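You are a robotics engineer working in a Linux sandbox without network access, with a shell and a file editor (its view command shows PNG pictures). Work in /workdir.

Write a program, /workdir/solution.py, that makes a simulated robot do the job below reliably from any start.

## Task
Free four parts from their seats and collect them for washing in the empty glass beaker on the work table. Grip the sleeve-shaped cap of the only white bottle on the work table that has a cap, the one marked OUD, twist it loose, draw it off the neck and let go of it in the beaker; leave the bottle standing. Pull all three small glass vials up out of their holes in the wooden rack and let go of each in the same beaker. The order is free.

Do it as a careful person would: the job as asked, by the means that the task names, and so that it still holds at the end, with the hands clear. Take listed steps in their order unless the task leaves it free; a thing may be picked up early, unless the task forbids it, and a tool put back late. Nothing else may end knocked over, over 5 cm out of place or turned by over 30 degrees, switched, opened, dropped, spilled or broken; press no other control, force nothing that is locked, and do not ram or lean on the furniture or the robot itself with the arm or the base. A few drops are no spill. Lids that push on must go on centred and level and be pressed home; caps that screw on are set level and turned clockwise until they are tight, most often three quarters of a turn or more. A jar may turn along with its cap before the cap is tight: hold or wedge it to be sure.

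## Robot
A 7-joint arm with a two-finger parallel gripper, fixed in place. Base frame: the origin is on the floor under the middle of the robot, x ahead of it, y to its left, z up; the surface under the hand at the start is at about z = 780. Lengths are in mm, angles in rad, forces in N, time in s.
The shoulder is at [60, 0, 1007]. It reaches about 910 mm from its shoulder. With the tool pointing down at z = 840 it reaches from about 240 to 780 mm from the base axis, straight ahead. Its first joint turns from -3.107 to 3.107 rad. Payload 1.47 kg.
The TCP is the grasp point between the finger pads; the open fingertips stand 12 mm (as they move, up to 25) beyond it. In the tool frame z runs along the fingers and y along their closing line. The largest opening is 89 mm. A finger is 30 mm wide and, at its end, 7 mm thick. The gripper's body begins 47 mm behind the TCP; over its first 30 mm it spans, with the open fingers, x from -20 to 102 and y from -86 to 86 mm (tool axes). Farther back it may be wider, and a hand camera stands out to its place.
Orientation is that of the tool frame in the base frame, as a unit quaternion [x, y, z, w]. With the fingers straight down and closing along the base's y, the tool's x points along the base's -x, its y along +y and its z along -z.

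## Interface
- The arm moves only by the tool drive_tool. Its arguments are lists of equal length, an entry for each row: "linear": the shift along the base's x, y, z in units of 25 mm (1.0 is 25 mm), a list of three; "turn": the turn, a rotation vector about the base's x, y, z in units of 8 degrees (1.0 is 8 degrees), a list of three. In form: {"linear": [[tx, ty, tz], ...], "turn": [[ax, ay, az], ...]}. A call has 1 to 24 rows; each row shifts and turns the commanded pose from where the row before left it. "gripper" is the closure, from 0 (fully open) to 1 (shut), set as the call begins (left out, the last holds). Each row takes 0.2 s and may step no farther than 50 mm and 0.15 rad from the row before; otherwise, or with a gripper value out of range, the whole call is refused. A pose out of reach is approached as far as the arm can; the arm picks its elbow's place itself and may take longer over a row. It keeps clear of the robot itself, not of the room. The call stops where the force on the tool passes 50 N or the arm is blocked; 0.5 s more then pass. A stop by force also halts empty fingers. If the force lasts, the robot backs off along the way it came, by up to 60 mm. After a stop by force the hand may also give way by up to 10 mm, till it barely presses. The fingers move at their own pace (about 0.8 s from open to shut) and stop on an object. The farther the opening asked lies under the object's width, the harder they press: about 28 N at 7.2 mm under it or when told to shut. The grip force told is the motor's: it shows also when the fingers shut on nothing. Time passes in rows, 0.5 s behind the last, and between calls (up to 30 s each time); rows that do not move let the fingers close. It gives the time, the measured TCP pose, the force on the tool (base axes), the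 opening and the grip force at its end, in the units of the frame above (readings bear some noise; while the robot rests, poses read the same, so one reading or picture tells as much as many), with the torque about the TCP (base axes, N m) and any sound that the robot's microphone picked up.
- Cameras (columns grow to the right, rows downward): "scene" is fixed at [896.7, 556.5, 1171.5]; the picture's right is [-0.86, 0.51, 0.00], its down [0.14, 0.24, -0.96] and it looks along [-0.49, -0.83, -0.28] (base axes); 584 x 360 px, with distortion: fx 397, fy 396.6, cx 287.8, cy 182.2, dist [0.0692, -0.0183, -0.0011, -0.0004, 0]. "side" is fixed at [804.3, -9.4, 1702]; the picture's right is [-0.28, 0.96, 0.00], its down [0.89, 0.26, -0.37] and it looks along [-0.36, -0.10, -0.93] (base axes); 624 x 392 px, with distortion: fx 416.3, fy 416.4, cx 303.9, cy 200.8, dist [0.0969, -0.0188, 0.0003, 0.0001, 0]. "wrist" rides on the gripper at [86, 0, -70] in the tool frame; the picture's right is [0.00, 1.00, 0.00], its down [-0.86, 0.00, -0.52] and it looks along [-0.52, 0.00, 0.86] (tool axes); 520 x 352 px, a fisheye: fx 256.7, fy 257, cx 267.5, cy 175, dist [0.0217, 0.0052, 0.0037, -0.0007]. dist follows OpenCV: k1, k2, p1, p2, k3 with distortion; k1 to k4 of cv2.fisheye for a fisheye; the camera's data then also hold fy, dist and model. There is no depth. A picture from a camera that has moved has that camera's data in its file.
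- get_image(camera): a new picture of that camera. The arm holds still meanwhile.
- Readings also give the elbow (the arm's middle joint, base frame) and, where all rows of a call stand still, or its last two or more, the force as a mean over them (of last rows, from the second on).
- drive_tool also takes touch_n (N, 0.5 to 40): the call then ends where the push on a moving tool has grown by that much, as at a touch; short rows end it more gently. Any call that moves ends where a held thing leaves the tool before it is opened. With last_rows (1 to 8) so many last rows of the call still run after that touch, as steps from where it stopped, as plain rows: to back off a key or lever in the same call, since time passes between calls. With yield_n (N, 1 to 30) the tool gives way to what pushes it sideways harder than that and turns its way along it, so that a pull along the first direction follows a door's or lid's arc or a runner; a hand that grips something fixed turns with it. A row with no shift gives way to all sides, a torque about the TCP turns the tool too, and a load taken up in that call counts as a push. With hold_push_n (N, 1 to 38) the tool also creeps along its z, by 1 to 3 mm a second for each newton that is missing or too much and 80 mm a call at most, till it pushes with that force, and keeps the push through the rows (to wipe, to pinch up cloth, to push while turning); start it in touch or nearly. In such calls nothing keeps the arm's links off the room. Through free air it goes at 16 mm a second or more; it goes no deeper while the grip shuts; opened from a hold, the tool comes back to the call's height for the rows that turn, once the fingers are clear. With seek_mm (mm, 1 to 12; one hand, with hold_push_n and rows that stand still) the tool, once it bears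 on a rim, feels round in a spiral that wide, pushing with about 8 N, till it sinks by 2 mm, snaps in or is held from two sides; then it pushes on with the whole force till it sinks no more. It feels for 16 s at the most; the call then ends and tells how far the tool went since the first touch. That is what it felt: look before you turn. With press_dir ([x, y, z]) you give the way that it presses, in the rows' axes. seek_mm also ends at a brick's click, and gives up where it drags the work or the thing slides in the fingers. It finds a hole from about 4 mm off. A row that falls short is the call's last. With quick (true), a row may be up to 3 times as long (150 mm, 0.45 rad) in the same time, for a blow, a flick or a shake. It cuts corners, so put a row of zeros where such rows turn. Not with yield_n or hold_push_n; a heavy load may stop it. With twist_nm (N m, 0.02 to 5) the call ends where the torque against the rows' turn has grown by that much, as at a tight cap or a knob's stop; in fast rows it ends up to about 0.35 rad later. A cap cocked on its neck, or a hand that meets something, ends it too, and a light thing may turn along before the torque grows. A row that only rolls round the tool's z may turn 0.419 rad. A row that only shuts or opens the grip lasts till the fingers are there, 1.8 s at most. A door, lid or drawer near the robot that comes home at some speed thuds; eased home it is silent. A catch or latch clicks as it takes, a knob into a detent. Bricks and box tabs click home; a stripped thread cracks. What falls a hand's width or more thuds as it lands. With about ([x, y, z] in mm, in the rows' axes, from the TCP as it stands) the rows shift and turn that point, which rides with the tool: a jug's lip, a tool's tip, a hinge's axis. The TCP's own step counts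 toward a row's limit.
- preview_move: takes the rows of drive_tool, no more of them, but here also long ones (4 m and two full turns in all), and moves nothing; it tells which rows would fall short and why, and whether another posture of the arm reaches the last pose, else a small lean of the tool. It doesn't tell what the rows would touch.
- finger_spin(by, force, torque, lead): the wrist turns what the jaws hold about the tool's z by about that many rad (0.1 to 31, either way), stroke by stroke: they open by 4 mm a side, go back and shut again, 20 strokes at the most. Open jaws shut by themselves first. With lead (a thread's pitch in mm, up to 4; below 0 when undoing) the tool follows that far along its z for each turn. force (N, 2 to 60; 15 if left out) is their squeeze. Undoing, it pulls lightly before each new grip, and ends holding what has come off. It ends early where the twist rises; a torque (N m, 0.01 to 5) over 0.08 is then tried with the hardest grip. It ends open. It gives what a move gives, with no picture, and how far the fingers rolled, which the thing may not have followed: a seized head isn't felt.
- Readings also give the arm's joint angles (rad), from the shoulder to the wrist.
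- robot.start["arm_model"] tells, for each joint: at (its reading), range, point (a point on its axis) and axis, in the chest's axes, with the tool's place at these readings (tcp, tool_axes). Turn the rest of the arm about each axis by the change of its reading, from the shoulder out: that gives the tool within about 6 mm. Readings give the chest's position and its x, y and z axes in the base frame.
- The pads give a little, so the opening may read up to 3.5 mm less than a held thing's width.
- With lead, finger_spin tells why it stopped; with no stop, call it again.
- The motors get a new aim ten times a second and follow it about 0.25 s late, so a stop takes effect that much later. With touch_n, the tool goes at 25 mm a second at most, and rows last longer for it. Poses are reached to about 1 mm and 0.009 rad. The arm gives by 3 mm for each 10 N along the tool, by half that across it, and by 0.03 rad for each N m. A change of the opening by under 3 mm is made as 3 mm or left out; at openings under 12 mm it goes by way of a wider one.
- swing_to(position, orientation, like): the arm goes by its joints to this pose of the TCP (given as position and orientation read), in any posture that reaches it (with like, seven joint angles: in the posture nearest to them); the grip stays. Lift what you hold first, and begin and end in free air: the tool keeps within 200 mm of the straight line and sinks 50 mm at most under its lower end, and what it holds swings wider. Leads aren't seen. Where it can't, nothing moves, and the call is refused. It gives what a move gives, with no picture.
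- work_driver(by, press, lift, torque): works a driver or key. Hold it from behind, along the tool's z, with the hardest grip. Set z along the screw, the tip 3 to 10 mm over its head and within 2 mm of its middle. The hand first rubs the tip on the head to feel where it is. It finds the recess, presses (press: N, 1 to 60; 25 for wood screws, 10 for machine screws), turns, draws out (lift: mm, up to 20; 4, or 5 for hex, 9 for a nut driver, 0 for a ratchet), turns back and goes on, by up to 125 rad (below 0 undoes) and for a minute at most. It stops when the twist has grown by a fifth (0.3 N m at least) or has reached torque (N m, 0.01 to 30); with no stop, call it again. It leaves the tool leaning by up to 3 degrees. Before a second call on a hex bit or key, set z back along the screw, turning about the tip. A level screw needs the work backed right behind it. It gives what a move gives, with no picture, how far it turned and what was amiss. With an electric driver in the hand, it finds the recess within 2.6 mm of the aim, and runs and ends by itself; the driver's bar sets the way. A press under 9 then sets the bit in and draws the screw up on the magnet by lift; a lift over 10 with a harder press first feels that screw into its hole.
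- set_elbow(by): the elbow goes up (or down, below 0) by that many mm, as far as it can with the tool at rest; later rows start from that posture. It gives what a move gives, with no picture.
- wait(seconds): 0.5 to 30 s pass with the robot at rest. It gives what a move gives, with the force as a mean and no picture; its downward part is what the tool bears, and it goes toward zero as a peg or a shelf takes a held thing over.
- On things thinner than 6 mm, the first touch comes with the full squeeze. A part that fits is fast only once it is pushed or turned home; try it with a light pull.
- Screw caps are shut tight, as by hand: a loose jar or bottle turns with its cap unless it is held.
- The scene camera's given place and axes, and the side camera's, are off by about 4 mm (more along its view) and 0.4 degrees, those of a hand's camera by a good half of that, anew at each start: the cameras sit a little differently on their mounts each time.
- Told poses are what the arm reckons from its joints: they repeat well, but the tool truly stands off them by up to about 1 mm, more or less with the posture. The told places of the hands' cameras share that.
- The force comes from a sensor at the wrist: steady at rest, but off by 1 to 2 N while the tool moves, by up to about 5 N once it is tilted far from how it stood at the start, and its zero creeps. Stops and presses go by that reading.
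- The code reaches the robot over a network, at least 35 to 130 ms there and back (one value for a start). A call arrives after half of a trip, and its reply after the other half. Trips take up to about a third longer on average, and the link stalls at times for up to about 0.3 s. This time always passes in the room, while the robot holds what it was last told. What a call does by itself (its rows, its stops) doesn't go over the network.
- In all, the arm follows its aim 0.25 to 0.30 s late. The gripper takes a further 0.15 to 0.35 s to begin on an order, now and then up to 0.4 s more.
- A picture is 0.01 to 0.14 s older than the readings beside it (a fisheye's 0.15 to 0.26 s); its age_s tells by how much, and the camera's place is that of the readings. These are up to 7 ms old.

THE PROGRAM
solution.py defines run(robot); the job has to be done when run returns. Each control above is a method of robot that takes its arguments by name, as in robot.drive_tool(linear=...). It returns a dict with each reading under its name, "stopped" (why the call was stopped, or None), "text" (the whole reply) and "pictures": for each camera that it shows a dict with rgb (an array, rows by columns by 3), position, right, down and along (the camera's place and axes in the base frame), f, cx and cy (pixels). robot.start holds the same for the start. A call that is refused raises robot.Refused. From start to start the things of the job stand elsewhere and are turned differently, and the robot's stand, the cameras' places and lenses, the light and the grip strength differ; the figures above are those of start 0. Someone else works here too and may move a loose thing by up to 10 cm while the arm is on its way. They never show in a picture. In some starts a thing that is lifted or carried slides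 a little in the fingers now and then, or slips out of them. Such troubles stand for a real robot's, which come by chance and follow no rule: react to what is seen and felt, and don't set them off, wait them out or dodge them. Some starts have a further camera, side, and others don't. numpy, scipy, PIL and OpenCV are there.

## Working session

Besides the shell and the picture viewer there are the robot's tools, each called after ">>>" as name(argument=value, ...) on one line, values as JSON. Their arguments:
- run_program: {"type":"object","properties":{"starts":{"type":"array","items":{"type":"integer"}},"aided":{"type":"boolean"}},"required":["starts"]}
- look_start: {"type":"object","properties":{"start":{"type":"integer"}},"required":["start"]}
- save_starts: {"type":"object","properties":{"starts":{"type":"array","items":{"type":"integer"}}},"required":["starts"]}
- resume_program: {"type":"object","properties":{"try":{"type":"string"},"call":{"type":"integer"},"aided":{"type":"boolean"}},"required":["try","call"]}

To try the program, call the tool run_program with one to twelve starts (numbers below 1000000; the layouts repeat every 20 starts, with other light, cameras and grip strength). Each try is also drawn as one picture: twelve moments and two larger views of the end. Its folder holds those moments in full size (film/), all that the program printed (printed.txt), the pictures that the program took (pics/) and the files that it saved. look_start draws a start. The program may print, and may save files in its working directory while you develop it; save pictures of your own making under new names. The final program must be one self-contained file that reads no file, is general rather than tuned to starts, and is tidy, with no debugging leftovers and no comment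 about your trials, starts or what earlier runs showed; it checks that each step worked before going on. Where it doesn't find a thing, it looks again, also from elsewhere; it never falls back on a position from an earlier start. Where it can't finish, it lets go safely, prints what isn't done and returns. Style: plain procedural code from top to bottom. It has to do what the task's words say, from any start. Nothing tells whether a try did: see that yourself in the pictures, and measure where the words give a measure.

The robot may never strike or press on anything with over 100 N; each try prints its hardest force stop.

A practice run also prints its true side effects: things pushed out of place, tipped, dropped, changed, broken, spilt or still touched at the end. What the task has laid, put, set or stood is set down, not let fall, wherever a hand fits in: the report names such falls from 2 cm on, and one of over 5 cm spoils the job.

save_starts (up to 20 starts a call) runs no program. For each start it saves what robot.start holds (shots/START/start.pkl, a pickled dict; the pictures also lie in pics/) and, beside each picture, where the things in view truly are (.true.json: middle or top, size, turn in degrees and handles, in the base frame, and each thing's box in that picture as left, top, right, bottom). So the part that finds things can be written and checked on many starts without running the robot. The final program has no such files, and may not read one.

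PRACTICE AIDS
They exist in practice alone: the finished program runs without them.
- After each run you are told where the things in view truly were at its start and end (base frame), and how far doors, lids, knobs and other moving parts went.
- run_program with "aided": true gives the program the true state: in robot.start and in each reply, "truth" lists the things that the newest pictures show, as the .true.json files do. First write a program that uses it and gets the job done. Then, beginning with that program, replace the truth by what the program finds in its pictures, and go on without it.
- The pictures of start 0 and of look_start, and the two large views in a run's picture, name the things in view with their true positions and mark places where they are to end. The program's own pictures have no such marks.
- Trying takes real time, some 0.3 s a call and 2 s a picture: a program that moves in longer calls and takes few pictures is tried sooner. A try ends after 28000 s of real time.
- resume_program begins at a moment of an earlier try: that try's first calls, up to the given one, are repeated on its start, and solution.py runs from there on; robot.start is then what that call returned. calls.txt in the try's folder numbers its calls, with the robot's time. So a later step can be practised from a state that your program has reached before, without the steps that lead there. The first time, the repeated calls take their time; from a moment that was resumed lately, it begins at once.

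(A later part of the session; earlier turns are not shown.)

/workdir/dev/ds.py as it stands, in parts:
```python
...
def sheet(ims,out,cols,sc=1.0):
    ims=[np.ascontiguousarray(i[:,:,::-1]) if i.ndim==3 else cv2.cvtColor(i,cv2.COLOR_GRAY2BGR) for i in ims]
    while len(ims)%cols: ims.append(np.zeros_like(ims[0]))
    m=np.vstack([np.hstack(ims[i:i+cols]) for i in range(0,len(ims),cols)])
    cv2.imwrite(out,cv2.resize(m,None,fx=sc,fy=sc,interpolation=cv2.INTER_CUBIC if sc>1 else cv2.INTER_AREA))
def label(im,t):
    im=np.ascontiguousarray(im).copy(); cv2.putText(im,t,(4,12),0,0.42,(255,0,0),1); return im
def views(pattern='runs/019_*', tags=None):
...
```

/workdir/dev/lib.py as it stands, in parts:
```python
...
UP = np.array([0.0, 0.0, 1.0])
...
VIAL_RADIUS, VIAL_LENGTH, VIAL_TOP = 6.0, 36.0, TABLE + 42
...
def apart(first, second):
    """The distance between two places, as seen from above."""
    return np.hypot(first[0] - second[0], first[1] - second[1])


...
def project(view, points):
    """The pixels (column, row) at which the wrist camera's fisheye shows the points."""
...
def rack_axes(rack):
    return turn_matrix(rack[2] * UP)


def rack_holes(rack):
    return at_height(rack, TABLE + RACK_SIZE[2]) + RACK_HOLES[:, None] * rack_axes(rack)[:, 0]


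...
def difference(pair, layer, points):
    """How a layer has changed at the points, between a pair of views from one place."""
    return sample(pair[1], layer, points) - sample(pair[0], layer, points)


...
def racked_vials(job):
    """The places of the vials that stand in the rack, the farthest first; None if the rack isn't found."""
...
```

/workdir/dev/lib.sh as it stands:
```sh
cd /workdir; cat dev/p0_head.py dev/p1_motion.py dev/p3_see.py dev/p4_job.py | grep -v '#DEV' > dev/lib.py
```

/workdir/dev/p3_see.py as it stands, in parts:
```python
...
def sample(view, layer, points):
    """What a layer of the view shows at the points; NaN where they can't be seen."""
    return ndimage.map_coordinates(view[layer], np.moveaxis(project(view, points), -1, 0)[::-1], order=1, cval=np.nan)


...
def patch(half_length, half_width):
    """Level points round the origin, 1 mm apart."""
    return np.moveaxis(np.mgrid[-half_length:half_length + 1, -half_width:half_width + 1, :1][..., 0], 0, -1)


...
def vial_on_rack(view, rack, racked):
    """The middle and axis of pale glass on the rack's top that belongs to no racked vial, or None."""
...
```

```bash
cd /workdir; cat dev/p3_see.py
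```

```text
# ---------------------------------------------------------------- seeing

def project(view, points):
    """The pixels (column, row) at which the wrist camera's fisheye shows the points."""
    local = (points - view['eye']) @ view['axes']
    off_axis = np.hypot(local[..., 0], local[..., 1]) + 1e-9
    angle = np.arctan2(off_axis, local[..., 2])
    stretch = angle * np.polyval(view['lens'], angle ** 2) / off_axis
    return view['middle'] + view['focal'] * local[..., :2] * stretch[..., None]


def sample(view, layer, points):
    """What a layer of the view shows at the points; NaN where they can't be seen."""
    return ndimage.map_coordinates(view[layer], np.moveaxis(project(view, points), -1, 0)[::-1], order=1, cval=np.nan)


def make_view(picture, pose, opening, mount):
    """A wrist picture as layers of log brightness and colour, with the hand blanked out."""
    position, axes = pose
    view = dict(eye=position + axes @ mount,
                axes=np.array([picture['right'], picture['down'], picture['along']]).T,
                lens=np.r_[picture['dist'][::-1], 1.0], middle=np.array([picture['cx'], picture['cy']]),
                focal=np.array([picture['f'], picture['fy']]))
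    colour = np.log(picture['rgb'].astype(float) + 12)
    view['whole'] = picture['rgb'].mean(-1) / 255
    rows, columns = np.indices(colour.shape[:2])
    hidden = (np.hypot(columns - picture['cx'], rows - picture['cy']) > 1.1 * picture['f']).astype(np.uint8)
    for box in hand_boxes(opening)[:6] + np.tile([-2.0, 2.0], 3):
        body = np.stack(np.meshgrid(*np.linspace(box[::2], box[1::2], 4).T), -1).reshape(-1, 3)
        for side in (-1, 1):
            pixels = project(view, position + body * [1, side, 1] @ axes.T)
            cv2.fillConvexPoly(hidden, cv2.convexHull(pixels.astype(np.int32)), 1)
    colour[hidden > 0] = np.nan
    red, green, blue = np.moveaxis(colour, -1, 0)
    view.update(light=(red + green + blue) / 3, white=(green + blue) / 2, blue=blue, amber=(red + green) / 2 - blue,
                wood=np.clip((green - blue - np.nanmedian(green - blue) - 0.1) / 0.15, 0, 1))
    slope = sum(way * np.nan_to_num(ndimage.gaussian_filter(view['white'], 1.2, order, truncate=3.0))
                for way, order in ((1, (0, 1)), (1j, (1, 0))))
    view['grain'] = slope ** 2 / (abs(slope) ** 2 + 0.008 ** 2)
    return view


def fit_outline(view, layer, points, normals, effects, reach, kind, width=0.0):
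    """Slide an outline onto the picture. Gives the share of it that matches and the best slide.

    The effects tell how far each point goes along its normal for a unit of each slide. The kind is
    what lies on the outline: an 'edge', a 'rise' of the layer along the normal, or a 'dark' or a
    'bright' line.
    """
    pixel = np.linalg.norm(points.mean(0) - view['eye']) / view['focal'][0]
    step, blur = pixel / 3, 3 * np.hypot(1.0, width / pixel)
    count = int(1.8 * reach / step + 3 * blur)
    profiles = sample(view, layer, points[:, None] + step * np.arange(-count, count + 1)[:, None] * normals[:, None])
    order = 1 if kind in ('edge', 'rise') else 2
    profiles = profiles - profiles[:, count, None]
    response = ndimage.gaussian_filter1d(profiles, blur, order=order, truncate=3.0) * blur ** order
    seen = np.isfinite(response[:, count])
    response = np.nan_to_num(np.abs(response) if kind == 'edge' else -response if kind == 'bright' else response)
    response = np.maximum(response, 0) / (np.abs(response).max(1, keepdims=True) + 0.012)
    slide, score = np.zeros(effects.shape[1]), 0.0
    grid = np.stack(np.meshgrid(*[np.linspace(-1, 1, 17)] * len(slide)), -1).reshape(-1, len(slide))
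    for span in (reach, reach / 6):
        slides = slide + span * grid
        places = count + slides @ effects[seen].T / step
        values = ndimage.map_coordinates(response[seen], [np.indices(places.shape)[1], places], order=1)
        scores = values.sum(1) / max(seen.sum(), 0.6 * len(seen))
        slide, score = slides[scores.argmax()], scores.max()
    return score, slide


def camera_mount(picture, pose, opening):
    """Where the camera sits in the tool frame, from where its picture shows the open fingers."""
    (position, axes), mount = pose, CAMERA_MOUNT
    for _ in range(2):
        view = make_view(picture, pose, opening, mount)
        points, normals = [], []
        for side in (-1, 1):
            for first, last in (FINGER_EDGES + [0, opening / 2, finger_tip(opening)]) * [1, side, 1]:
                along = position + np.linspace(first, last, 10) @ axes.T
                points.append(along)
                normals.append(side * unit(np.cross(along[-1] - along[0], along - view['eye'])))
        points, normals = np.concatenate(points), np.concatenate(normals)
        mount = mount + fit_outline(view, 'whole', points, normals, -normals @ axes, 7.0, 'rise')[1]
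    return mount


def table_grid(step):
    """Places on the table within the arm's reach."""
    x, y = np.meshgrid(np.arange(220.0, 1000.0, step), np.arange(-640.0, 640.0, step), indexing='ij')
    return np.stack([x, y, np.full_like(x, TABLE)], -1)


def peaks(grid, scores, count, spacing):
    """The places of the highest scores, no two of them close together."""
    scores, found = np.nan_to_num(scores, nan=-9.0), []
    for _ in range(count):
        found.append(grid[np.unravel_index(scores.argmax(), scores.shape)])
        scores[np.linalg.norm(grid[..., :2] - found[-1][:2], axis=-1) < spacing] = -9.0
    return found


def mean_seen(values, least):
    """The mean over the first axis of what was seen, taken as at least that share of all."""
    values = np.array(values)
    return np.nansum(values, 0) / np.maximum(np.isfinite(values).sum(0), least * len(values))


def stroke_match(view, places, strokes):
    """For each place, how well the picture's edges run along the strokes, given as (offset, direction)."""
    match = seen = length = 0.0
    for offset, along in strokes:
        stroke = (project(view, places + offset + along) - project(view, places + offset)) @ [1, 1j] + 1e-9
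        agreement = -(sample(view, 'grain', places + offset) * stroke.conj() ** 2).real / abs(stroke)
        match += np.nan_to_num(agreement)
        seen += abs(stroke) * np.isfinite(agreement)
        length += abs(stroke)
    return match / np.maximum(seen, 0.8 * length)


def guess_beaker(view):
    """Places with a thin dark ring at the height of the beaker's rim."""
    grid = table_grid(1.5)
    plan = sample(view, 'light', grid + (BEAKER_RIM - TABLE) * UP)
    dips = []
    for outward in ring((0, 0), 1.0, 0.0, 32)[:, :2]:
        inner, rim, outer = [np.roll(plan, np.round(-outward * (BEAKER_RADIUS + off) / 1.5).astype(int), (0, 1))
                             for off in (-5, 0, 5)]
        dips.append(np.clip(np.minimum(inner, outer) - rim, 0, 0.12))
    return [place[:2] for place in peaks(grid, mean_seen(dips, 0.6), 3, 20)]


def fit_beaker(view, guess):
    outward = ring((0, 0), 1.0, 0.0, 60)
    rim = at_height(guess, BEAKER_RIM) + BEAKER_RADIUS * outward
    score, slide = fit_outline(view, 'light', rim, outward, outward[:, :2], 5.0, 'dark', 0.8)
    return score, guess + slide


def bottle_likeness(view, feet):
    """How well the picture's edges run along the silhouette of a bottle that stands at each of the places."""
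    (radius, shoulder), (cap_radius, top) = BOTTLE_OUTLINE[[1, -1]]
    sideways = unit(np.cross(feet - view['eye'], UP))
    strokes = [(height * UP + side * size * sideways, UP) for side in (-1, 1)
               for height, size in ((12, radius), (37, radius), (62, radius), (87, radius), (142, 13.5))]
    for way in ring((0, 0), 1.0, 0.0, 10):
        height = np.where((feet - view['eye']) @ way[:, None] + radius > 0, shoulder, 0.0)
        strokes += [(height * UP + radius * way, np.cross(UP, way)), (top * UP + cap_radius * way, np.cross(UP, way) / 3)]
    return stroke_match(view, feet, strokes)


def guess_bottle(view):
    grid = table_grid(4.0)
    return [place[:2] for place in peaks(grid, bottle_likeness(view, grid), 3, 14)]


def bottle_outline(view, centre):
    """Points on the bottle's silhouette and round the top of its cap, with their normals."""
    heights = np.union1d(np.arange(4.0, 155.0, 5.0), BOTTLE_OUTLINE[:, 1])
    radii = np.interp(heights, BOTTLE_OUTLINE[:, 1], BOTTLE_OUTLINE[:, 0])
    outward = ring((0, 0), 1.0, 0.0, 48)
    points = (at_height(centre, TABLE) + heights[:, None] * UP)[:, None] + radii[:, None, None] * outward
    scale = 1 / np.maximum(view['eye'][2] - TABLE - heights, 1.0)
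    rays = (points - view['eye'])[..., :2] * scale[:, None, None]
    middles = (centre - view['eye'][:2]) * scale[:, None]
    on_outline = (np.linalg.norm(rays[:, :, None] - middles, axis=-1) > (radii - 0.03) * scale).all(-1)
    on_outline[-1, ::3] = True
    return points[on_outline], np.broadcast_to(outward, points.shape)[on_outline]


def fit_bottle(view, guess):
    for reach in (10.0, 4.0):
        points, outward = bottle_outline(view, guess)
        score, slide = fit_outline(view, 'white', points, outward, outward[:, :2], reach, 'edge')
        guess = guess + slide
    return (score + bottle_likeness(view, at_height(guess, TABLE)[None])[0]) / 2, guess


def rack_axes(rack):
    return turn_matrix(rack[2] * UP)


def rack_holes(rack):
    return at_height(rack, TABLE + RACK_SIZE[2]) + RACK_HOLES[:, None] * rack_axes(rack)[:, 0]


def guess_rack(view):
    """Places and headings at which a bar of the rack's size is yellower than its surroundings."""
    grid = table_grid(4.0)
    wood = np.nan_to_num(sample(view, 'wood', grid + RACK_SIZE[2] * UP))
    offsets = 4.0 * (np.moveaxis(np.indices((57, 57)), 0, -1) - 28)
    headings, scores = np.radians(np.arange(-90, 90, 5)), []
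    for heading in headings:
        beyond = (np.abs(offsets @ turn_matrix(heading * UP)[:2, :2]) - RACK_SIZE[:2] / 2).max(-1)
        inside, outside = beyond < 0, (beyond > 6) & (beyond < 22)
        scores.append(cv2.filter2D(wood, -1, inside / inside.sum() - outside / outside.sum()))
    grid[..., 2] = headings[np.argmax(scores, 0)]
    return peaks(grid, np.max(scores, 0), 2, 40)


def fit_rack(view, guess):
    """Fit the sides of the rack's six dark holes; the wood has to end where the rack does."""
    sides = np.repeat(ring((0, 0), 1.0, 0.0, 4), 3, 0)
    square = RACK_HOLE_WIDTH / 2 * sides + np.tile([-3.0, 0.0, 3.0], 4)[:, None] * np.cross(UP, sides)
    for reach in (9.0, 2.5):
        points = (rack_holes(guess)[:, None] + square @ rack_axes(guess).T).reshape(-1, 3)
        outward = np.tile(sides @ rack_axes(guess).T, (len(RACK_HOLES), 1))
        turning = np.cross(points - at_height(guess, 0), outward)[:, 2] / 100
        score, slide = fit_outline(view, 'light', points, outward, np.c_[outward[:, :2], turning], reach, 'rise')
        guess = guess + slide / [1, 1, 100]
    ends = np.array([(x, y, 0.0) for x in (-1, 1) for y in (-1, 1)]) * RACK_SIZE / 2
    within, beyond = [sample(view, 'wood', rack_holes(guess).mean(0) + ends * [share, 0.7, 0] @ rack_axes(guess).T)
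                      for share in (0.93, 1.24)]
    return score * (0.5 + 0.5 * mean_seen(within - beyond, 0.25)), guess


def fit_vial(view, guess):
    outward = ring((0, 0), 1.0, 0.0, 24)
    mouth = at_height(guess, VIAL_TOP) + VIAL_MOUTH * outward
    score, slide = fit_outline(view, 'white', mouth, outward, outward[:, :2], 3.0, 'bright', 0.4)
    return score, guess + slide


def over_rack(rack, points, margin):
    return (np.abs((points - at_height(rack, 0)) @ rack_axes(rack)) - RACK_SIZE / 2)[..., :2].max(-1) < margin


def difference(pair, layer, points):
    """How a layer has changed at the points, between a pair of views from one place."""
    return sample(pair[1], layer, points) - sample(pair[0], layer, points)


def new_spots(pair, layer, grid):
    """The change over a grid on the table, without its grain and without what changed all around."""
    plan = difference(pair, layer, grid)
    plan = np.nan_to_num(plan - np.nanmedian(plan))
    return ndimage.gaussian_filter(plan, 2) - ndimage.gaussian_filter(plan, 10)


def patch(half_length, half_width):
    """Level points round the origin, 1 mm apart."""
    return np.moveaxis(np.mgrid[-half_length:half_length + 1, -half_width:half_width + 1, :1][..., 0], 0, -1)


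def fit_vial_on_table(pairs, guess):
    """The score, middle and axis of a new amber streak near the guess, as a standing or lying vial makes."""
    feet = at_height(guess, TABLE) + 1.5 * patch(10, 10).reshape(-1, 3)
    best = -np.inf, None, None
    for axis in [UP, *ring((0, 0), 1.0, 0.0, 24)[:12]]:
        middles = feet + (VIAL_LENGTH / 2 if axis[2] else VIAL_RADIUS) * UP
        body = middles + np.linspace(-14, 14, 8)[:, None, None] * axis
        contrasts = []
        for pair in pairs:
            across = unit(np.cross(middles - pair[1]['eye'], axis))
            tip = VIAL_LENGTH / 2 * axis + 8 * unit(np.cross(across, middles - pair[1]['eye']))
            parts = [body[:4], body[4:], body - 11 * across, body + 11 * across, [middles - tip], [middles + tip]]
            amber = np.array([np.mean([difference(pair, 'amber', part + off * across) for off in (-3, 0, 3)], (0, 1))
                              for part in parts])
            contrasts.append(amber[:2].mean(0) + amber[:2].min(0) - amber[2:].mean(0) - amber[2:].max(0))
        scores = np.nan_to_num(contrasts).mean(0) / 2
        if scores.max() > best[0]:
            best = scores.max(), middles[scores.argmax()], axis
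    return best


def vial_on_rack(view, rack, racked):
    """The middle and axis of pale glass on the rack's top that belongs to no racked vial, or None."""
    local = patch(81, 17)
    points = rack_holes(rack).mean(0) + local @ rack_axes(rack).T
    in_hole = np.maximum(np.abs(local[..., :1] - RACK_HOLES).min(-1), np.abs(local[..., 1])) < 5
    blue = sample(view, 'blue', points)
    glass = ndimage.gaussian_filter(blue, 0.8) > np.nanmedian(blue) + np.where(in_hole, -0.2, 0.13)
    for vial in racked:
        for height in (TABLE + RACK_SIZE[2], VIAL_TOP):
            behind = view['eye'] + (at_height(vial, height) - view['eye']) * (
                (view['eye'][2] - points[0, 0, 2]) / (view['eye'][2] - height))
            glass &= np.linalg.norm(points - behind, axis=-1) > VIAL_RADIUS + 3.5
    labels = ndimage.label(ndimage.binary_dilation(glass, iterations=4))[0][glass]
    cloud = points[glass][labels == np.bincount(labels, minlength=1).argmax()]
    note('cloud', len(cloud))  #DEV
    if len(cloud) < 40:
        return None
    _, sizes, ways = np.linalg.svd(cloud - cloud.mean(0), full_matrices=False)
    axis, height = (UP, VIAL_LENGTH) if sizes[0] < 1.5 * sizes[1] else (ways[0], VIAL_RADIUS)
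    sight = view['eye'] - cloud.mean(0)
    return cloud.mean(0) + height * sight / sight[2] - VIAL_LENGTH / 2 * axis[2] * UP, axis


def fit_loose_cap(view, guess):
    places = at_height(guess, TABLE + 18) + patch(22, 22).reshape(-1, 3)
    scores = stroke_match(view, places, [(13.3 * way, np.cross(UP, way)) for way in ring((0, 0), 1.0, 0.0, 16)])
    return scores.max(), places[scores.argmax(), :2]
```

```bash
cd /workdir; cat dev/p4_job.py dev/p2_trace.py dev/p9_wrap.py dev/x_drop.py dev/x_drop2.py
```

```text
# ---------------------------------------------------------------- finding things

# For each thing: how to guess and fit it, and the least score where it was last seen and elsewhere.
FINDERS = dict(beaker=(guess_beaker, fit_beaker, 0.48, 0.52),
               bottle=(guess_bottle, fit_bottle, 0.43, 0.54),
               rack=(guess_rack, fit_rack, 0.45, 0.45),
               vial=(lambda view: [], fit_vial, 0.5, 0.5))


def snapshot(job):
    follow(job, [], still=1)
    reply = job['robot'].get_image(camera='wrist')
    log_picture(job, reply)  #DEV
    return reply['pictures']['wrist'], measured_pose(job), job['reading']['opening']


def look(job):
    return make_view(*snapshot(job), job['mount'])


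def find(job, name, views):
    """Look for a thing all over the views and note its place."""
    guess, fit, _, least = FINDERS[name]
    fits = [fit(view, place) for view in views for place in guess(view)]
    if name == 'bottle' and 'beaker' in job:
        fits = [(score, place) for score, place in fits if apart(place, job['beaker']) > 45]
    score, place = max(fits, key=lambda found: found[0], default=(0.0, None))
    noted(job, 'find', name, score, place)  #DEV
    if score >= least:
        job[name] = place
    return score >= least


def find_again(job, name, view):
    """Look for a thing where it was, else all over the view."""
    _, fit, least, _ = FINDERS[name]
    score, place = fit(view, job[name])
    noted(job, 'again', name, score, place)  #DEV
    if score >= least:
        job[name] = place
    return score >= least or find(job, name, [view])


def survey(job, names):
    """Look over the table from high up, and from further places as long as one of the things is missing."""
    for lookouts in LOOKOUTS:
        snapshots = []
        for place in np.array(lookouts, float):
            travel(job, place, hand_axes(place[1] / 2600, 0.8), step=45)
            snapshots.append(snapshot(job))
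        if 'mount' not in job:
            job['mount'] = np.median([camera_mount(*taken) for taken in snapshots], 0)
        views = [make_view(*taken, job['mount']) for taken in snapshots]
        job.setdefault('first views', views)
        names = [name for name in names if not find(job, name, views)]
        if not names:
            return True
    return False


def still_there(job, name, tolerance):
    """Take a picture and tell whether a thing is where it was; if it isn't, find its new place."""
    before = job[name]
    if find_again(job, name, look(job)):
        return apart(job[name], before) < tolerance
    if name != 'vial':
        survey(job, [name])
    return False


def close_in(job, name, pose, gap):
    """Go down to a pose planned for a thing, looking from high up and from that gap that it is still there."""
    (position, axes), planned = pose, job[name]
    if not (travel(job, position, axes) and still_there(job, name, 10)):
        return False
    hover = position + at_height(job[name] - planned, gap)
    if not move(job, hover, leaned_to_reach(job, hover, axes), 8, touch_n=4):
        return False
    trim(job)
    if not still_there(job, name, 4):
        return False
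    position = position + at_height(job[name] - planned, 0)
    return move(job, position + gap * UP) and move(job, position, axes, 4, touch_n=3)


def look_down_on(job, place):
    """A view from over a place on the table."""
    heading = bearing(job, place)
    travel(job, at_height(place, TRAVEL_HEIGHT) - 60 * hand_axes(heading)[:, 0], hand_axes(heading, 0.5), gripper=0.0)
    return look(job)


def racked_vials(job):
    """The places of the vials that stand in the rack, the farthest first; None if the rack isn't found."""
    for _ in range(4):
        before = job['rack']
        view = look_down_on(job, before)
        if not find_again(job, 'rack', view):
            survey(job, ['rack'])
        elif apart(job['rack'], before) < 30:
            for name in ('beaker', 'bottle'):
                if apart(job[name], job['rack']) < 350:
                    find_again(job, name, view)
            fits = [fit_vial(view, hole[:2]) for hole in rack_holes(job['rack'])]
            note('holes', np.array([f[0] for f in fits]))  #DEV
            vials = [place for score, place in fits if score >= FINDERS['vial'][2]]
            return sorted(vials, key=lambda place: -apart(place, job['shoulder']))
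    return None


# ---------------------------------------------------------------- the job

def held_body(job, radius, ends):
    """Points round both ends of a gripped cylinder, in the tool frame."""
    position, axes = measured_pose(job)
    across = np.linalg.svd(np.diff(ends, axis=0))[2][1:]
    rim = ring((0, 0), radius, 0.0, 12)[:, :2] @ across
    return (np.concatenate([end + rim for end in ends]) - position) @ axes


def deliver(job, body):
    """Carry the held thing into the beaker and let go of it there. Gives False if it is lost on the way."""
    width = job['reading']['opening']
    lean = np.clip(lean_of(job['aim'][1]) - 0.35, 0, 0.3)
    for attempt in range(8):
        pose = plan_release(job, body, lean)
        if pose is None:
            survey(job, ['beaker', 'bottle'])
            continue
        spot = (pose[0] + pose[1] @ body.mean(0))[:2] - job['beaker']
        arrived = close_in(job, 'beaker', pose, RELEASE_DEPTH + 40)
        if job['reading']['opening'] < width / 2:
            note('!! LOST', job['reading']['position'])  #DEV
            return False
        short = job['aim'][0][2] - pose[0][2]
        if short < RELEASE_DEPTH:
            job['spots'].append((spot, width / 2 + VIAL_RADIUS + 5))
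        if arrived or short < min(4 + 6 * attempt, RELEASE_DEPTH - 14):
            note('release', attempt, arrived, round(short, 1), job['reading']['position'], job['reading']['opening'], np.degrees([heading_of(pose[1]), lean_of(pose[1])]), spot)  #DEV
            if not arrived:
                move(job, job['aim'][0] + 2 * UP)
            set_opening(job, job['reading']['opening'] + 5)
            rise(job, 8)
            return still_there(job, 'beaker', 10)
    return False


def grip_cap(job, pose):
    """Grip the cap's narrow upper part. Gives the tare of the force sensor, or None."""
    rise(job)
    set_opening(job, 70)
    if close_in(job, 'bottle', pose, 22):
        follow(job, [], still=4)
        tare = wrench(job)
        width = set_opening(job, 0)
        note('grip', np.degrees([heading_of(pose[1]), lean_of(pose[1])]), width)  #DEV
        if abs(width - 2 * BOTTLE_OUTLINE[-1, 0]) < 1.5:
            return tare
        set_opening(job, 70)
    return None


def turn_cap(job, tare, angle, tight):
    """One stroke, ending with open fingers. Gives how far the cap turned on its neck."""
    turned = 0.0
    going = press_and_turn(job, tare, [4, 8, 12, 16], np.zeros(4)) and press_and_turn(job, tare, [20, 22], [0, 0])
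    if going and tight:
        going = press_and_turn(job, tare, np.r_[28, 33, 37, np.full(11, 41), 34, 28, 22, 22],
                               np.r_[np.zeros(4), np.linspace(0.03, 0.8, 14)])
        if going and footing(job, tare)[2] > 150:
            # The bottle has turned along with its cap: turn it back.
            press_and_turn(job, tare, np.full(8, 12), np.linspace(-0.1, -0.8, 8))
            going = False
        turned = 0.8 * going
    while going and turned < angle - 0.05:
        part = min(angle - turned, 0.8)
        going = press_and_turn(job, tare, np.full(8, 22), np.linspace(part / 8, part, 8))
        turned += part * going
    push = footing(job, tare)[0]
    press_and_turn(job, tare, np.linspace(push, -1, 5)[1:], np.zeros(4))
    set_opening(job, 70)
    job['aim'] = measured_pose(job)
    return turned


def draw_cap(job):
    """Lift the cap off its neck. Gives its body in the tool frame, or None if it isn't free."""
    heading = bearing(job, job['bottle'])
    lean = next((lean for lean in np.arange(0, 1.3, 0.03)
                 if in_reach(job, *cap_grip(job['bottle'], CAP_LEDGE + 30, heading, lean))), 1.3)
    tare = grip_cap(job, cap_grip(job['bottle'], CAP_LEDGE + 4, heading, lean, 9.0))
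    if tare is None:
        return None
    position = job['aim'][0]
    body = held_body(job, CAP_RADIUS, [at_height(job['bottle'], z + 3) for z in (CAP_FOOT, CAP_TOP)])
    for lift in (6, 25):
        move(job, position + lift * UP, step=3, still=4)
        note('lift', lift, load(job, tare)[0], job['reading']['opening'])  #DEV
        if load(job, tare)[0][2] < -1.5:
            # The bottle hangs on the cap: set it down and turn on.
            move(job, position, step=2)
            set_opening(job, 70)
            job['turn wanted'] += 1.6
            return None
    return body


def collect_cap(job):
    turned, setbacks = 0.0, 0
    job['turn wanted'] = THREAD_TURN
    while setbacks < 10:
        if turned < job['turn wanted'] - 0.1:
            lean, first, last = plan_strokes(job)
            tare = grip_cap(job, cap_grip(job['bottle'], CAP_LEDGE + 1 + THREAD_RISE * min(turned, THREAD_TURN), first, lean))
            angle = 0.0 if tare is None else turn_cap(job, tare, min(last - first, job['turn wanted'] - turned), not turned)
            turned += angle
            setbacks += not angle
            continue
        body = draw_cap(job)
        if body is not None:
            return deliver(job, body) or lost(job)
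        setbacks += 1
    return False


def pull_vial(job, vials):
    """Pull one of the vials out of the rack. Gives its body in the tool frame, or None."""
    for index, vial in enumerate(vials):
        pose = plan_vial_grip(job, vial, vials[:index] + vials[index + 1:])
        if pose is not None:
            break
    else:
        return None
    job['vial'] = vial
    note('vial', vial, np.degrees([heading_of(pose[1]), np.arcsin(pose[1][2, 0])]))  #DEV
    set_opening(job, 24)
    if not close_in(job, 'vial', pose, 35):
        return None
    width = set_opening(job, 0)
    body = held_body(job, VIAL_RADIUS, [at_height(job['vial'], z) for z in (VIAL_TOP - VIAL_LENGTH, VIAL_TOP)])
    if abs(width - 2 * VIAL_RADIUS) < 3 and move(job, job['aim'][0] + 25 * UP, step=4, touch_n=12):
        return body
    set_opening(job, 24)
    return None


def collect_vials(job):
    """Gives how many vials went into the beaker."""
    collected = 0
    for _ in range(4 * VIAL_COUNT):
        vials = racked_vials(job)
        if not vials:
            break
        body = pull_vial(job, vials)
        if body is not None:
            collected += deliver(job, body) or lost(job)
    return collected


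def lost(job):
    p = job['aim'][0]
    print('!! LOST at', p, job['reading']['opening'])
    job['reading'] = job['robot'].wait(seconds=2); trace(job)
    look_down_on(job, p)
    survey(job, ['beaker'])
    return False


def run(robot):
    job = {'robot': robot, 'reading': robot.start, 'spots': [],
           'shoulder': np.array(robot.start['chest position']) + robot.start['arm_model']['point'][0]}
    job['aim'] = measured_pose(job)
    begin(job)  #DEV
    unwind(job)
    if survey(job, ['beaker', 'bottle', 'rack']):
        print('cap', collect_cap(job))
        print('vials', collect_vials(job))
        look_down_on(job, job['beaker'])


import pickle, sys, traceback
np.set_printoptions(precision=2, suppress=True, linewidth=170)
KNOWN = ('mean force','time_s','position','orientation','ft_force','wrist_torque','opening','finger_force','joint','elbow','chest','stops so far')
NAMES = dict(beaker='beaker', bottle='perfume stock bottle', rack='vial rack')
LOG = []
TRUTH = {}
def note(*a):
    with open('trace.txt', 'a') as f: print(*a, file=f)
def upd(job, r):
    for t in r.get('truth') or []:
        if t['name'] in ('beaker', 'perfume stock bottle', 'bottle cap', 'vial rack'):
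            c = np.array(t.get('centre', t.get('top')))
            old = TRUTH.get(t['name'])
            if old is not None and t['name'] != 'bottle cap' and np.linalg.norm(c - old['c']) > 8:
                note('!! MOVED', t['name'], old['c'], c, 'at', job['reading']['time_s'], job['reading']['position'])
            TRUTH[t['name']] = dict(t, c=c)
    TRUTH['vials'] = [t for t in r.get('truth') or [] if t['name'] == 'glass vial']
def callers(n):
    out, f = [], sys._getframe(2)
    while f and len(out) < n:
        out.append(f.f_code.co_name); f = f.f_back
    return out
def trace(job):
    r = job['reading']
    upd(job, r)
    names = callers(4)
    LOG.append(dict(kind='move', by=names, aim=job['aim'], r={k: v for k, v in r.items() if k not in ('pictures',)}))
    extra = [l for l in r['text'].split('\n') if not l.startswith(KNOWN)]
    if extra or r['stopped']:
        note('  ##', names[1:], r['time_s'], r['position'], r['opening'], extra or r['stopped'])
def log_picture(job, r, tag=None, cam='wrist'):
    upd(job, r)
    tag = tag or job.get('tag') or '.'.join(n for n in callers(5) if n not in ('snapshot', 'look', 'run', 'wrapped'))
    if tag.startswith('survey'): tag = 'survey'
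    LOG.append(dict(kind='pic', tag=tag, pic=r['pictures'][cam], truth=r.get('truth'), known=dict(TRUTH), pose=measured_pose(job), opening=job['reading']['opening'], time=job['reading']['time_s'],
                    belief={k: job[k] for k in ('beaker', 'bottle', 'rack', 'vial') if k in job}))
def noted(job, how, name, score, place):
    t = TRUTH.get(NAMES.get(name))
    n = sum(e['kind'] == 'pic' for e in LOG) - 1
    note('see', n, job['reading']['time_s'], how, name, round(float(score), 2), place, '' if place is None or name not in job else 'd %.1f' % apart(place, job[name]), '' if t is None or place is None else 'err %.1f' % apart(place, t['c']))
def show(job, tare, tag):
    f = load(job, tare)[0]
    _, off, tw = footing(job, tare)
    b = TRUTH.get('perfume stock bottle', dict(yaw=0, tilt=0, c=np.zeros(3))); c = TRUTH.get('bottle cap', b)
    note(tag, f.round(1), 'cop', (off[:2] / max(f[2], 5)).round(0), 'tw', round(tw), 'z', job['reading']['position'][2], 'o', job['reading']['opening'], 'h', round(np.degrees(heading_of(measured_pose(job)[1]))), 'cap', c['yaw'], c['c'][2], 'bot', b['yaw'], b['tilt'], (job['bottle'] - b['c'][:2]).round(1), (job['reading']['stopped'] or '')[:40])
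def begin(job):
    upd(job, job['robot'].start)
    LOG.append(dict(kind='start', start=job['robot'].start))


inner_run = run
def run(robot):
    try:
        inner_run(robot)
    finally:
        pickle.dump(LOG, open('log.pkl', 'wb'))


def deliver(job, body):
    rng = np.random.default_rng(int(job['reading']['time_s'] * 10))
    n = job['drops'] = job.get('drops', 0) + 1
    p, a = job['aim']
    if n == 3:
        move(job, p + rng.uniform(0, 60) * UP)
    else:
        q = p + rng.uniform(0.0, 0.75) * (at_height(job['beaker'], p[2]) - p)
        travel(job, q, a)
    set_opening(job, job['reading']['opening'] + 6)
    job['reading'] = job['robot'].wait(seconds=2); trace(job)
    p = job['aim'][0]
    job['tag'] = 'lost'
    look_down_on(job, p)
    job['tag'] = 'resurvey'
    vs = list(TRUTH['vials'])
    for place in np.array(LOOKOUTS[0], float):
        travel(job, place, hand_axes(place[1] / 2600, 0.8), step=45)
        snapshot(job); vs += TRUTH['vials']
    old = job.setdefault('old', [])
    ts = [TRUTH['bottle cap']] if n == 1 else [v for v in vs if not (abs(v['centre'][2] - 804) < 1.5 and v['tilt'] < 5) and all(apart(v['centre'], o) > 3 for o in old)]
    print('drop', n, p.round(), [(t['centre'], t['tilt']) for t in ts[:1]])
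    if ts:
        old.append(ts[0]['centre'])
        job['tag'] = 'stray'
        look_down_on(job, np.array(ts[0]['centre'][:2]))
        if apart(ts[0]['centre'], job['bottle']) > 160:
            job['tag'] = 'stray_near'
            move(job, job['aim'][0] - 85 * UP, touch_n=4); look(job)
    job['tag'] = None
    return True


def collect_cap(job):
    return False


def deliver(job, body):
    rng = np.random.default_rng(int(job['reading']['time_s'] * 10))
    p, a = job['aim']
    move(job, p + 30 * UP)
    move(job, p + rng.uniform(40, 150) * UP + [rng.uniform(-8, 8), rng.uniform(-6, 6), 0], turn_matrix(rng.uniform(-0.1, 0.1, 3)) @ a)
    set_opening(job, job['reading']['opening'] + 6)
    job['reading'] = job['robot'].wait(seconds=2); trace(job)
    job['tag'] = 'resurvey'
    for place in np.array(LOOKOUTS[0], float):
        travel(job, place, hand_axes(place[1] / 2600, 0.8), step=45, gripper=0.0)
        snapshot(job)
    job['tag'] = 'lost'
    look_down_on(job, job['rack'])
    print([(v['centre'], v['tilt']) for v in TRUTH['vials'] if not (abs(v['centre'][2] - 804) < 1.5 and v['tilt'] < 5)])
    job['tag'] = None
    return True
```

View /workdir/start0/pics/000_side.png

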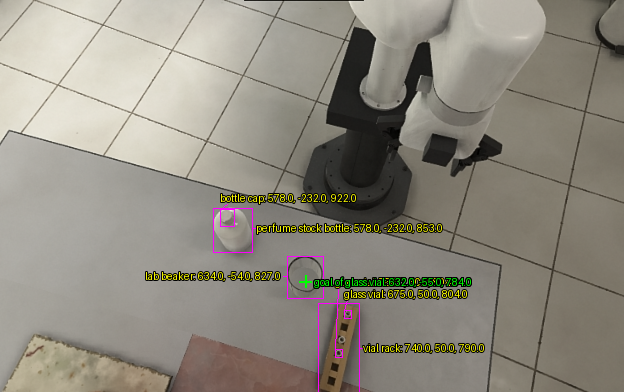

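```bash
cd /workdir; cat dev/t_stray.py dev/t_onrack.py dev/ds.py dev/t_sum.py dev/t_sheet.py; ls runs | tail -50 | tr '\n' ' '
```

```text
import sys; sys.path.insert(0,'/workdir/dev')
from ds import *
from lib import *
import itertools,time
for run,g in itertools.groupby(views(sys.argv[1],['survey','resurvey','stray']),lambda x:x[0]['run']):
    g=list(g); first=[v for e,v in g[:3]]; R=[x for x in g if x[0]['tag']=='resurvey']
    for k in range(0,len(R),3):
        e=R[k+2][0]; job=e['belief']; pairs=list(zip(first,[v for _,v in R[k:k+3]]))
        vs=[t for x,_ in g if x['time']>=R[k][0]['time'] and x['time']<e['time']+15 for t in x['known']['vials'] if not(abs(t['centre'][2]-804)<1.5 and t['tilt']<5)]
        grid=table_grid(2.0)+12*UP
        free=(apart(grid.T,job['beaker']).T>BEAKER_RADIUS+3)&(apart(grid.T,job['bottle']).T>38)
        wood=over_rack(job['rack'],grid); t0=time.time()
        if k==0:
            m=np.median([ndimage.gaussian_filter(abs(new_spots(p,'light',grid)),4) for p in pairs],0)*free*~over_rack(job['rack'],grid,12)
            t=e['known']['bottle cap']['c']
            print(run,'cap',[(round(float(m[(grid[...,:2]==p[:2]).all(-1)][0]),3),round(float(apart(p,t)),1)) for p in peaks(grid,m,3,40)])
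            st=[x for x in g if x[0]['tag']=='stray'][0]; p=peaks(grid,m,1,40)[0]; s,q=fit_stray_cap(st[1],p); print('    fit',round(s,2),q-t[:2],'elsewhere',[round(fit_stray_cap(st[1],p[:2]+d)[0],2) for d in ((60,0),(-60,0),(0,60),(0,-60))])
        grid[wood]+=20*UP
        m=np.median([new_spots(p,'amber',grid) for p in pairs],0)*np.where(wood,-0.5,1)*free
        F=sorted([fit_stray_vial(pairs,job['rack'],p) for p in peaks(grid,m,8,20)],key=lambda f:-f[0])
        out=[]
        for s,c,a in F[:5]:
            t=min(vs,key=lambda t:apart(t['centre'],c),default=None)
            if t and apart(t['centre'],c)<20: out.append('%.3f OK %s %s/%s'%(s,(c-t['centre']).round(),'up' if a[2] else round(np.degrees(np.arctan2(a[1],a[0]))),'up' if t['tilt']<5 else t['yaw']%180))
            else: out.append('%.3f %s'%(s,'rack' if over_rack(job['rack'],c,12) else c[:2].round()))
        print(run,k//3,len({tuple(np.round(np.array(t['centre'])/6)) for t in vs}),' | '.join(out))
import sys; sys.path.insert(0,'/workdir/dev')
from ds import *
from lib import *
def go(e,v):
    s,r=fit_rack(v,e['belief']['rack']); F=[fit_vial(v,h[:2]) for h in rack_holes(r)]
    return s,[f[0] for f in F],vial_on_rack(v,r,[p for s,p in F if s>=0.5])
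for e,v in views('runs/023_*',['lost']):
    s,sc,f=go(e,v)
    vs=[t for t in e['known']['vials'] if t['centre'][2]>804.5]
    t=min(vs,key=lambda t:apart(t['centre'],f[0])) if f and vs else None
    print(e['name'],round(s,2),np.array(sc),vial_on_rack.n,len(vs),t and ((f[0]-t['centre']).round(),'up' if f[1][2]>.5 else round(np.degrees(np.arctan2(f[1][1],f[1][0]))+90)%180,t['yaw']%180,t['tilt']))
N=[];S=[]
for e,v in views('runs/021_*',['look_down_on.racked_vials.collect_vials']):
    s,sc,f=go(e,v); N.append(vial_on_rack.n); S+=sc
print(N); S=np.sort(S); print(S[(S>0.38)&(S<0.68)])
import pickle,glob,numpy as np,cv2,sys
np.set_printoptions(precision=2,suppress=True,linewidth=180)
def pics(pattern='runs/019_*', tags=None):
    for f in sorted(glob.glob('/workdir/'+pattern+'/log.pkl')):
        L=pickle.load(open(f,'rb'))
        for i,e in enumerate([e for e in L if e['kind']=='pic']):
            if tags is None or e['tag'] in tags:
                e['name']=f.split('/')[-2]+':%d'%i
                yield e
def sheet(ims,out,cols,sc=1.0):
    ims=[np.ascontiguousarray(i[:,:,::-1]) if i.ndim==3 else cv2.cvtColor(i,cv2.COLOR_GRAY2BGR) for i in ims]
    while len(ims)%cols: ims.append(np.zeros_like(ims[0]))
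    m=np.vstack([np.hstack(ims[i:i+cols]) for i in range(0,len(ims),cols)])
    cv2.imwrite(out,cv2.resize(m,None,fx=sc,fy=sc,interpolation=cv2.INTER_CUBIC if sc>1 else cv2.INTER_AREA))
def label(im,t):
    im=np.ascontiguousarray(im).copy(); cv2.putText(im,t,(4,12),0,0.42,(255,0,0),1); return im
def views(pattern='runs/019_*', tags=None):
    import itertools, lib
    for run,g in itertools.groupby(pics(pattern),lambda e:e['name'].split(':')[0]):
        g=list(g); R=[]
        for e in g:
            if e['tag']=='survey' and len(R)<3:
                R.append(lib.camera_mount(e['pic'],e['pose'],e['opening']))
        m=np.median(R,0)
        for e in g:
            if tags is None or e['tag'] in tags:
                e['mount']=m; e['run']=run
                yield e,lib.make_view(e['pic'],e['pose'],e['opening'],m)
import sys,glob,re,collections
for d in sorted(glob.glob('/workdir/runs/'+sys.argv[1])):
    L=open(d+'/trace.txt').read().split('\n'); S=collections.defaultdict(list); ev=[]
    for i,l in enumerate(L):
        w=l.split()
        if l.startswith('see'):
            side=w[4]!='rack' and any(x.startswith('see '+w[1]+' ') and ' again rack' in x for x in L)
            if not side: S[w[3][0]+':'+w[4]].append(float(w[5]))
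            m=re.search(r' d ([\d.]+)',l)
            if m and float(m.group(1))>4 and (not side or float(w[5])>0.5): ev.append(l)
        elif '##' in l or '!!' in l or (l.startswith('release') and w[1]!='0'): ev.append(l[:150])
    print(d.split('/')[-1],' '.join('%s %.2f'%(k,min(v)) for k,v in S.items()))
    for e in ev: print('     ',e)
import sys; sys.path.insert(0,'/workdir/dev')
from ds import *
ims=[label(e['pic']['rgb'],e['name']+' '+e['tag']) for e in pics(sys.argv[1],sys.argv[2].split(',') if sys.argv[2]!='all' else None)]
a,b=(int(x) for x in sys.argv[4].split(':')) if len(sys.argv)>4 else (0,999)
sheet(ims[a:b],'/workdir/dev/v.png',int(sys.argv[3]),float(sys.argv[5]) if len(sys.argv)>5 else 1.0)
print(len(ims))
016_start14 016_start16 016_start25 016_start3 016_start5 017_start3 018_start10 018_start12 018_start14 018_start2 018_start3 018_start5 019_start1 019_start10 019_start11 019_start13 019_start2 019_start3 019_start4 019_start6 019_start7 019_start9 020_start102 020_start106 020_start107 020_start110 021_start200 021_start201 021_start203 021_start204 021_start205 021_start208 021_start209 021_start211 021_start212 021_start213 021_start214 021_start215 022_start20 022_start23 022_start31 022_start33 022_start37 022_start39 023_start41 023_start42 023_start47 023_start49 023_start53 023_start55 
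```

```bash
cd /workdir; sh dev/lib.sh; cat > dev/t_onrack2.py <<'EOF'
import sys; sys.path.insert(0,'/workdir/dev')
from ds import *
from lib import *
import itertools
ims=[]
for run,g in itertools.groupby(views('runs/023_*',['look_down_on.racked_vials.collect_vials','lost']),lambda x:x[0]['run']):
    g=list(g)
    for (e0,v0),(e,v) in zip(g,g[1:]):
        if e['tag']!='lost': continue
        r=e['belief']['rack']
        loc=np.stack(np.meshgrid(np.arange(-100,100,.5),np.arange(-35,35,.5),[0]),-1)[:,:,0]
        P=rack_holes(r).mean(0)+loc@rack_axes(r).T
        d=difference((v0,v),'blue',P); d=np.nan_to_num(d-np.nanmedian(d))
        px=project(v,P).astype(np.float32)
        rgb=cv2.remap(e['pic']['rgb'],px[...,0],px[...,1],cv2.INTER_CUBIC)
        ims.append(label(rgb,e['name'])); ims.append(np.repeat(np.clip(128+d*200,0,255).astype(np.uint8)[...,None],3,2))
sheet(ims,'/workdir/dev/v.png',4)
EOF
python3 dev/t_onrack2.py
```

```text
(no output)
```

View /workdir/dev/v.png

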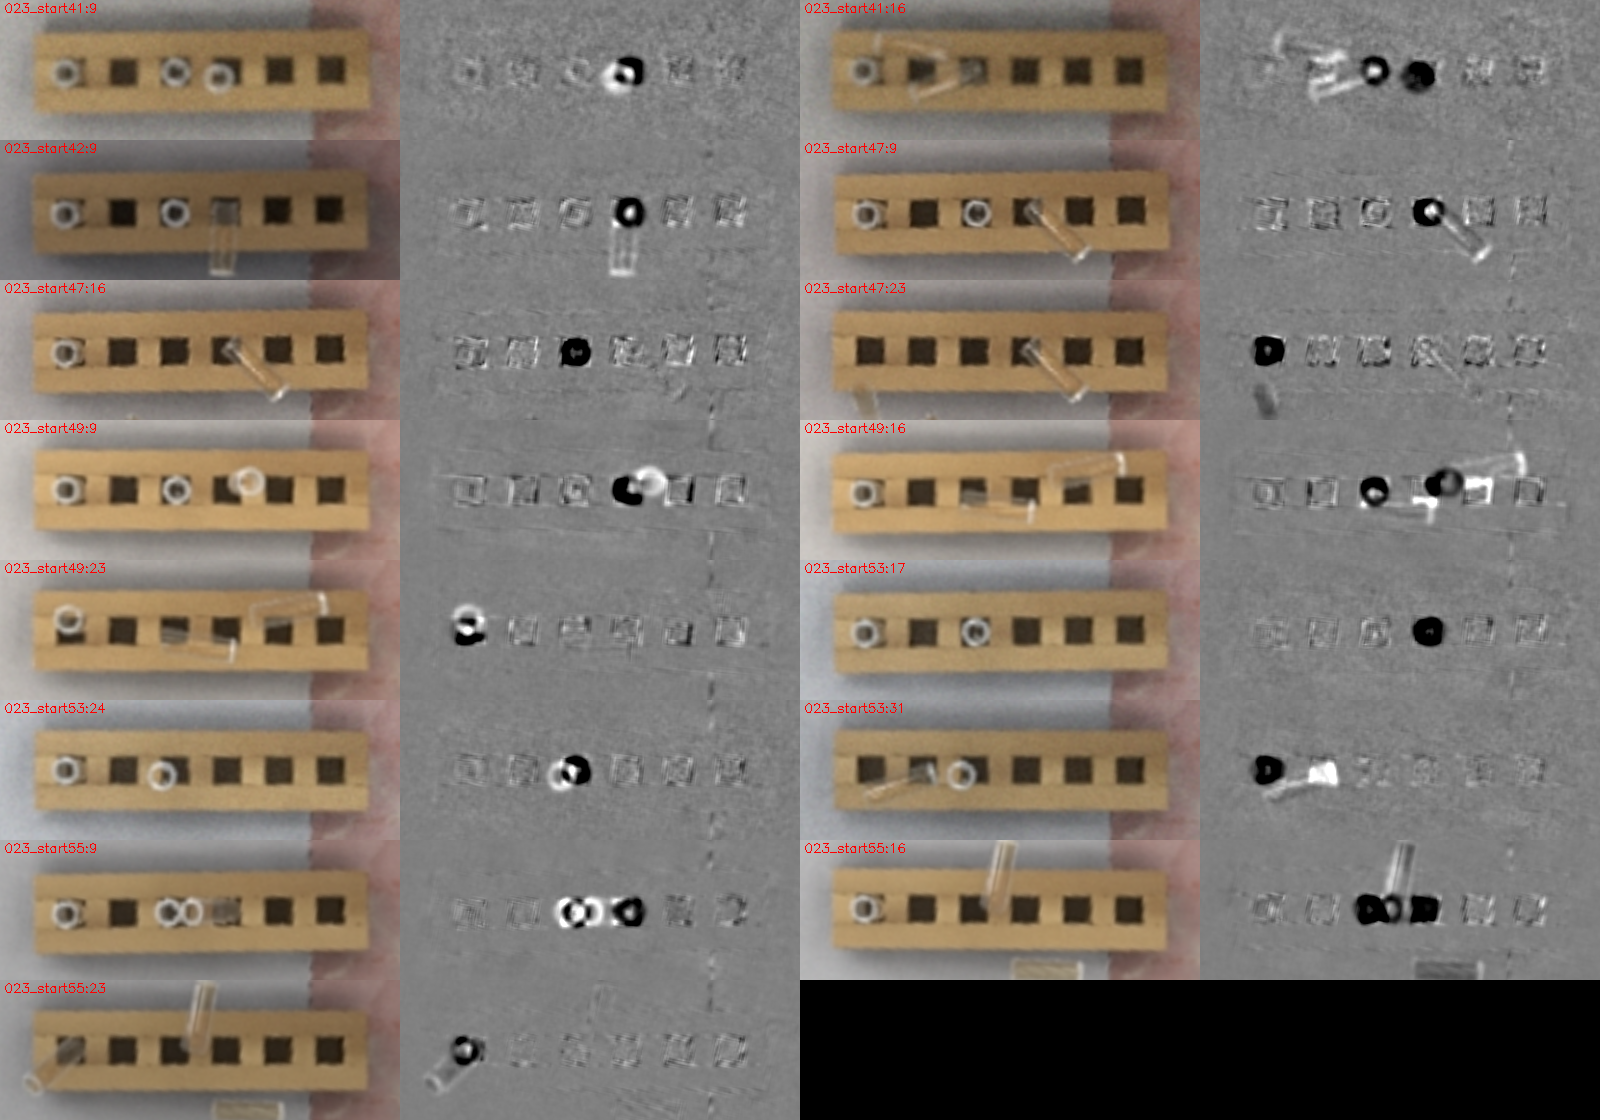

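```bash
cd /workdir; python3 - <<'EOF'
import re
s=open('dev/p3_see.py').read()
a=s.index('def vial_on_rack'); b=s.index('def fit_loose_cap')
s=s[:a]+'''def vial_on_rack(pair, rack):
    """The middle and axis of pale glass that has come onto the rack between a pair of views, or None."""
    points = rack_holes(rack).mean(0) + patch(105, 40) @ rack_axes(rack).T
    before, after = [ndimage.gaussian_filter(sample(view, 'blue', points), 0.8) for view in pair]
    paler = after - ndimage.maximum_filter(before, 3) > np.nanmedian(after - before) + THR
    labels = ndimage.label(ndimage.binary_dilation(paler, iterations=4))[0][paler]
    glass = points[paler][labels == np.bincount(labels, minlength=1).argmax()]
    vial_on_rack.n = len(glass)
    if len(glass) < 40:
        return None
    _, sizes, ways = np.linalg.svd(glass - glass.mean(0), full_matrices=False)
    vial_on_rack.s = sizes / np.sqrt(len(glass))
    axis, height = (UP, VIAL_LENGTH) if sizes[0] ** 2 < VIAL_RADIUS ** 2 * len(glass) else (ways[0], VIAL_RADIUS)
    sight = pair[1]['eye'] - glass.mean(0)
    return glass.mean(0) + height * sight / sight[2] - VIAL_LENGTH / 2 * axis[2] * UP, axis


'''+s[b:]
open('dev/p3_see.py','w').write(s)
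EOF
sh dev/lib.sh; cat > dev/t_onrack.py <<'EOF'
import sys; sys.path.insert(0,'/workdir/dev')
from ds import *
from lib import *
import itertools, lib
A=[list(g) for _,g in itertools.groupby(views('runs/023_*',['look_down_on.racked_vials.collect_vials','lost']),lambda x:x[0]['run'])]
B=[list(g) for _,g in itertools.groupby(views('runs/021_*',['look_down_on.racked_vials.collect_vials']),lambda x:x[0]['run'])]
for lib.THR in (0.05,0.08):
  for g in A:
    for (e0,v0),(e,v) in zip(g,g[1:]):
        if e['tag']!='lost': continue
        f=vial_on_rack((v0,v),e['belief']['rack'])
        vs=[t for t in e['known']['vials'] if t['centre'][2]>804.5 and all(apart(t['centre'],o['centre'])>2 for o in e0['known']['vials'])]
        t=min(vs,key=lambda t:apart(t['centre'],f[0])) if f and vs else None
        print(e['name'],vial_on_rack.n,len(vs),t and (vial_on_rack.s[:2].round(1),(f[0]-t['centre']).round(),'up' if f[1][2]>.5 else round(np.degrees(np.arctan2(f[1][1],f[1][0]))+90)%180,t['yaw']%180,t['tilt']))
  N=[]
  for g in B:
    for (e0,v0),(e,v) in zip(g,g[1:]):
        vial_on_rack((v0,v),e['belief']['rack']); N.append(vial_on_rack.n)
  print(N)
EOF
python3 dev/t_onrack.py
```

```text
023_start41:9 164 1 (array([5.2, 3.7]), array([-1.,  1.,  0.]), 'up', 90.0, 0)
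023_start41:16 412 2 (array([13.6,  7.8]), array([5., 9., 0.]), 131, 100.0, 91)
023_start42:9 206 1 (array([8.1, 4.6]), array([-1., 10.,  0.]), 173, 4.0, 90)
023_start47:9 111 1 (array([8.6, 3.8]), array([ 7., 10.,  0.]), 127, 136.0, 90)
023_start47:16 30 0 None
023_start47:23 5 0 None
023_start49:9 178 1 (array([5.2, 3.5]), array([ 1., -1.,  0.]), 'up', 93.0, 0)
023_start49:16 388 2 (array([9.5, 4.8]), array([ 5., -0.,  0.]), 73, 79.0, 91)
023_start49:23 143 1 (array([5., 4.]), array([ 1., -2.,  0.]), 'up', 95.0, 0)
023_start53:17 4 0 None
023_start53:24 136 1 (array([4.8, 3.7]), array([-1.,  1.,  0.]), 'up', 87.0, 0)
023_start53:31 250 1 (array([11.9,  2.7]), array([ 4., -2.,  0.]), 72, 74.0, 91)
023_start55:9 293 1 (array([9.5, 4.7]), array([-13.,   1.,  -5.]), 88, 107.0, 38)
023_start55:16 172 1 (array([7.3, 3.3]), array([-3., -1.,  0.]), 8, 11.0, 91)
023_start55:23 17 1 None
[13, 0, 0, 1, 0, 9, 5, 71, 9, 3, 1, 1, 2, 3, 1, 3, 31, 2, 10, 8, 5, 6, 16, 2, 5, 3, 0, 3, 20, 24, 0, 1, 8, 24, 2, 0]
023_start41:9 143 1 (array([4.9, 3.6]), array([-1.,  1.,  0.]), 'up', 90.0, 0)
023_start41:16 268 2 (array([8.4, 6.1]), array([-7., -3.,  0.]), 12, 71.0, 90)
023_start42:9 137 1 (array([8.5, 4.4]), array([-1., 11.,  0.]), 174, 4.0, 90)
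023_start47:9 58 1 (array([3.7, 1.7]), array([ 7., 11., 12.]), 'up', 136.0, 90)
023_start47:16 12 0 None
023_start47:23 0 0 None
023_start49:9 162 1 (array([4.8, 3.2]), array([ 1., -1.,  0.]), 'up', 93.0, 0)
023_start49:16 290 2 (array([9.8, 4.6]), array([5., 0., 0.]), 71, 79.0, 91)
023_start49:23 125 1 (array([4.8, 3.9]), array([ 1., -1.,  0.]), 'up', 95.0, 0)
023_start53:17 0 0 None
023_start53:24 121 1 (array([4.8, 3.6]), array([-1.,  1.,  0.]), 'up', 87.0, 0)
023_start53:31 224 1 (array([11.7,  2.6]), array([ 5., -3.,  0.]), 72, 74.0, 91)
023_start55:9 266 1 (array([9.4, 4.6]), array([-13.,   1.,  -5.]), 88, 107.0, 38)
023_start55:16 137 1 (array([6.9, 2. ]), array([-4., -1.,  0.]), 11, 11.0, 91)
023_start55:23 6 1 None
[0, 0, 0, 0, 0, 1, 3, 50, 0, 1, 0, 0, 0, 0, 0, 1, 10, 0, 0, 2, 0, 0, 2, 1, 1, 0, 0, 0, 4, 7, 0, 0, 0, 5, 0, 0]
```

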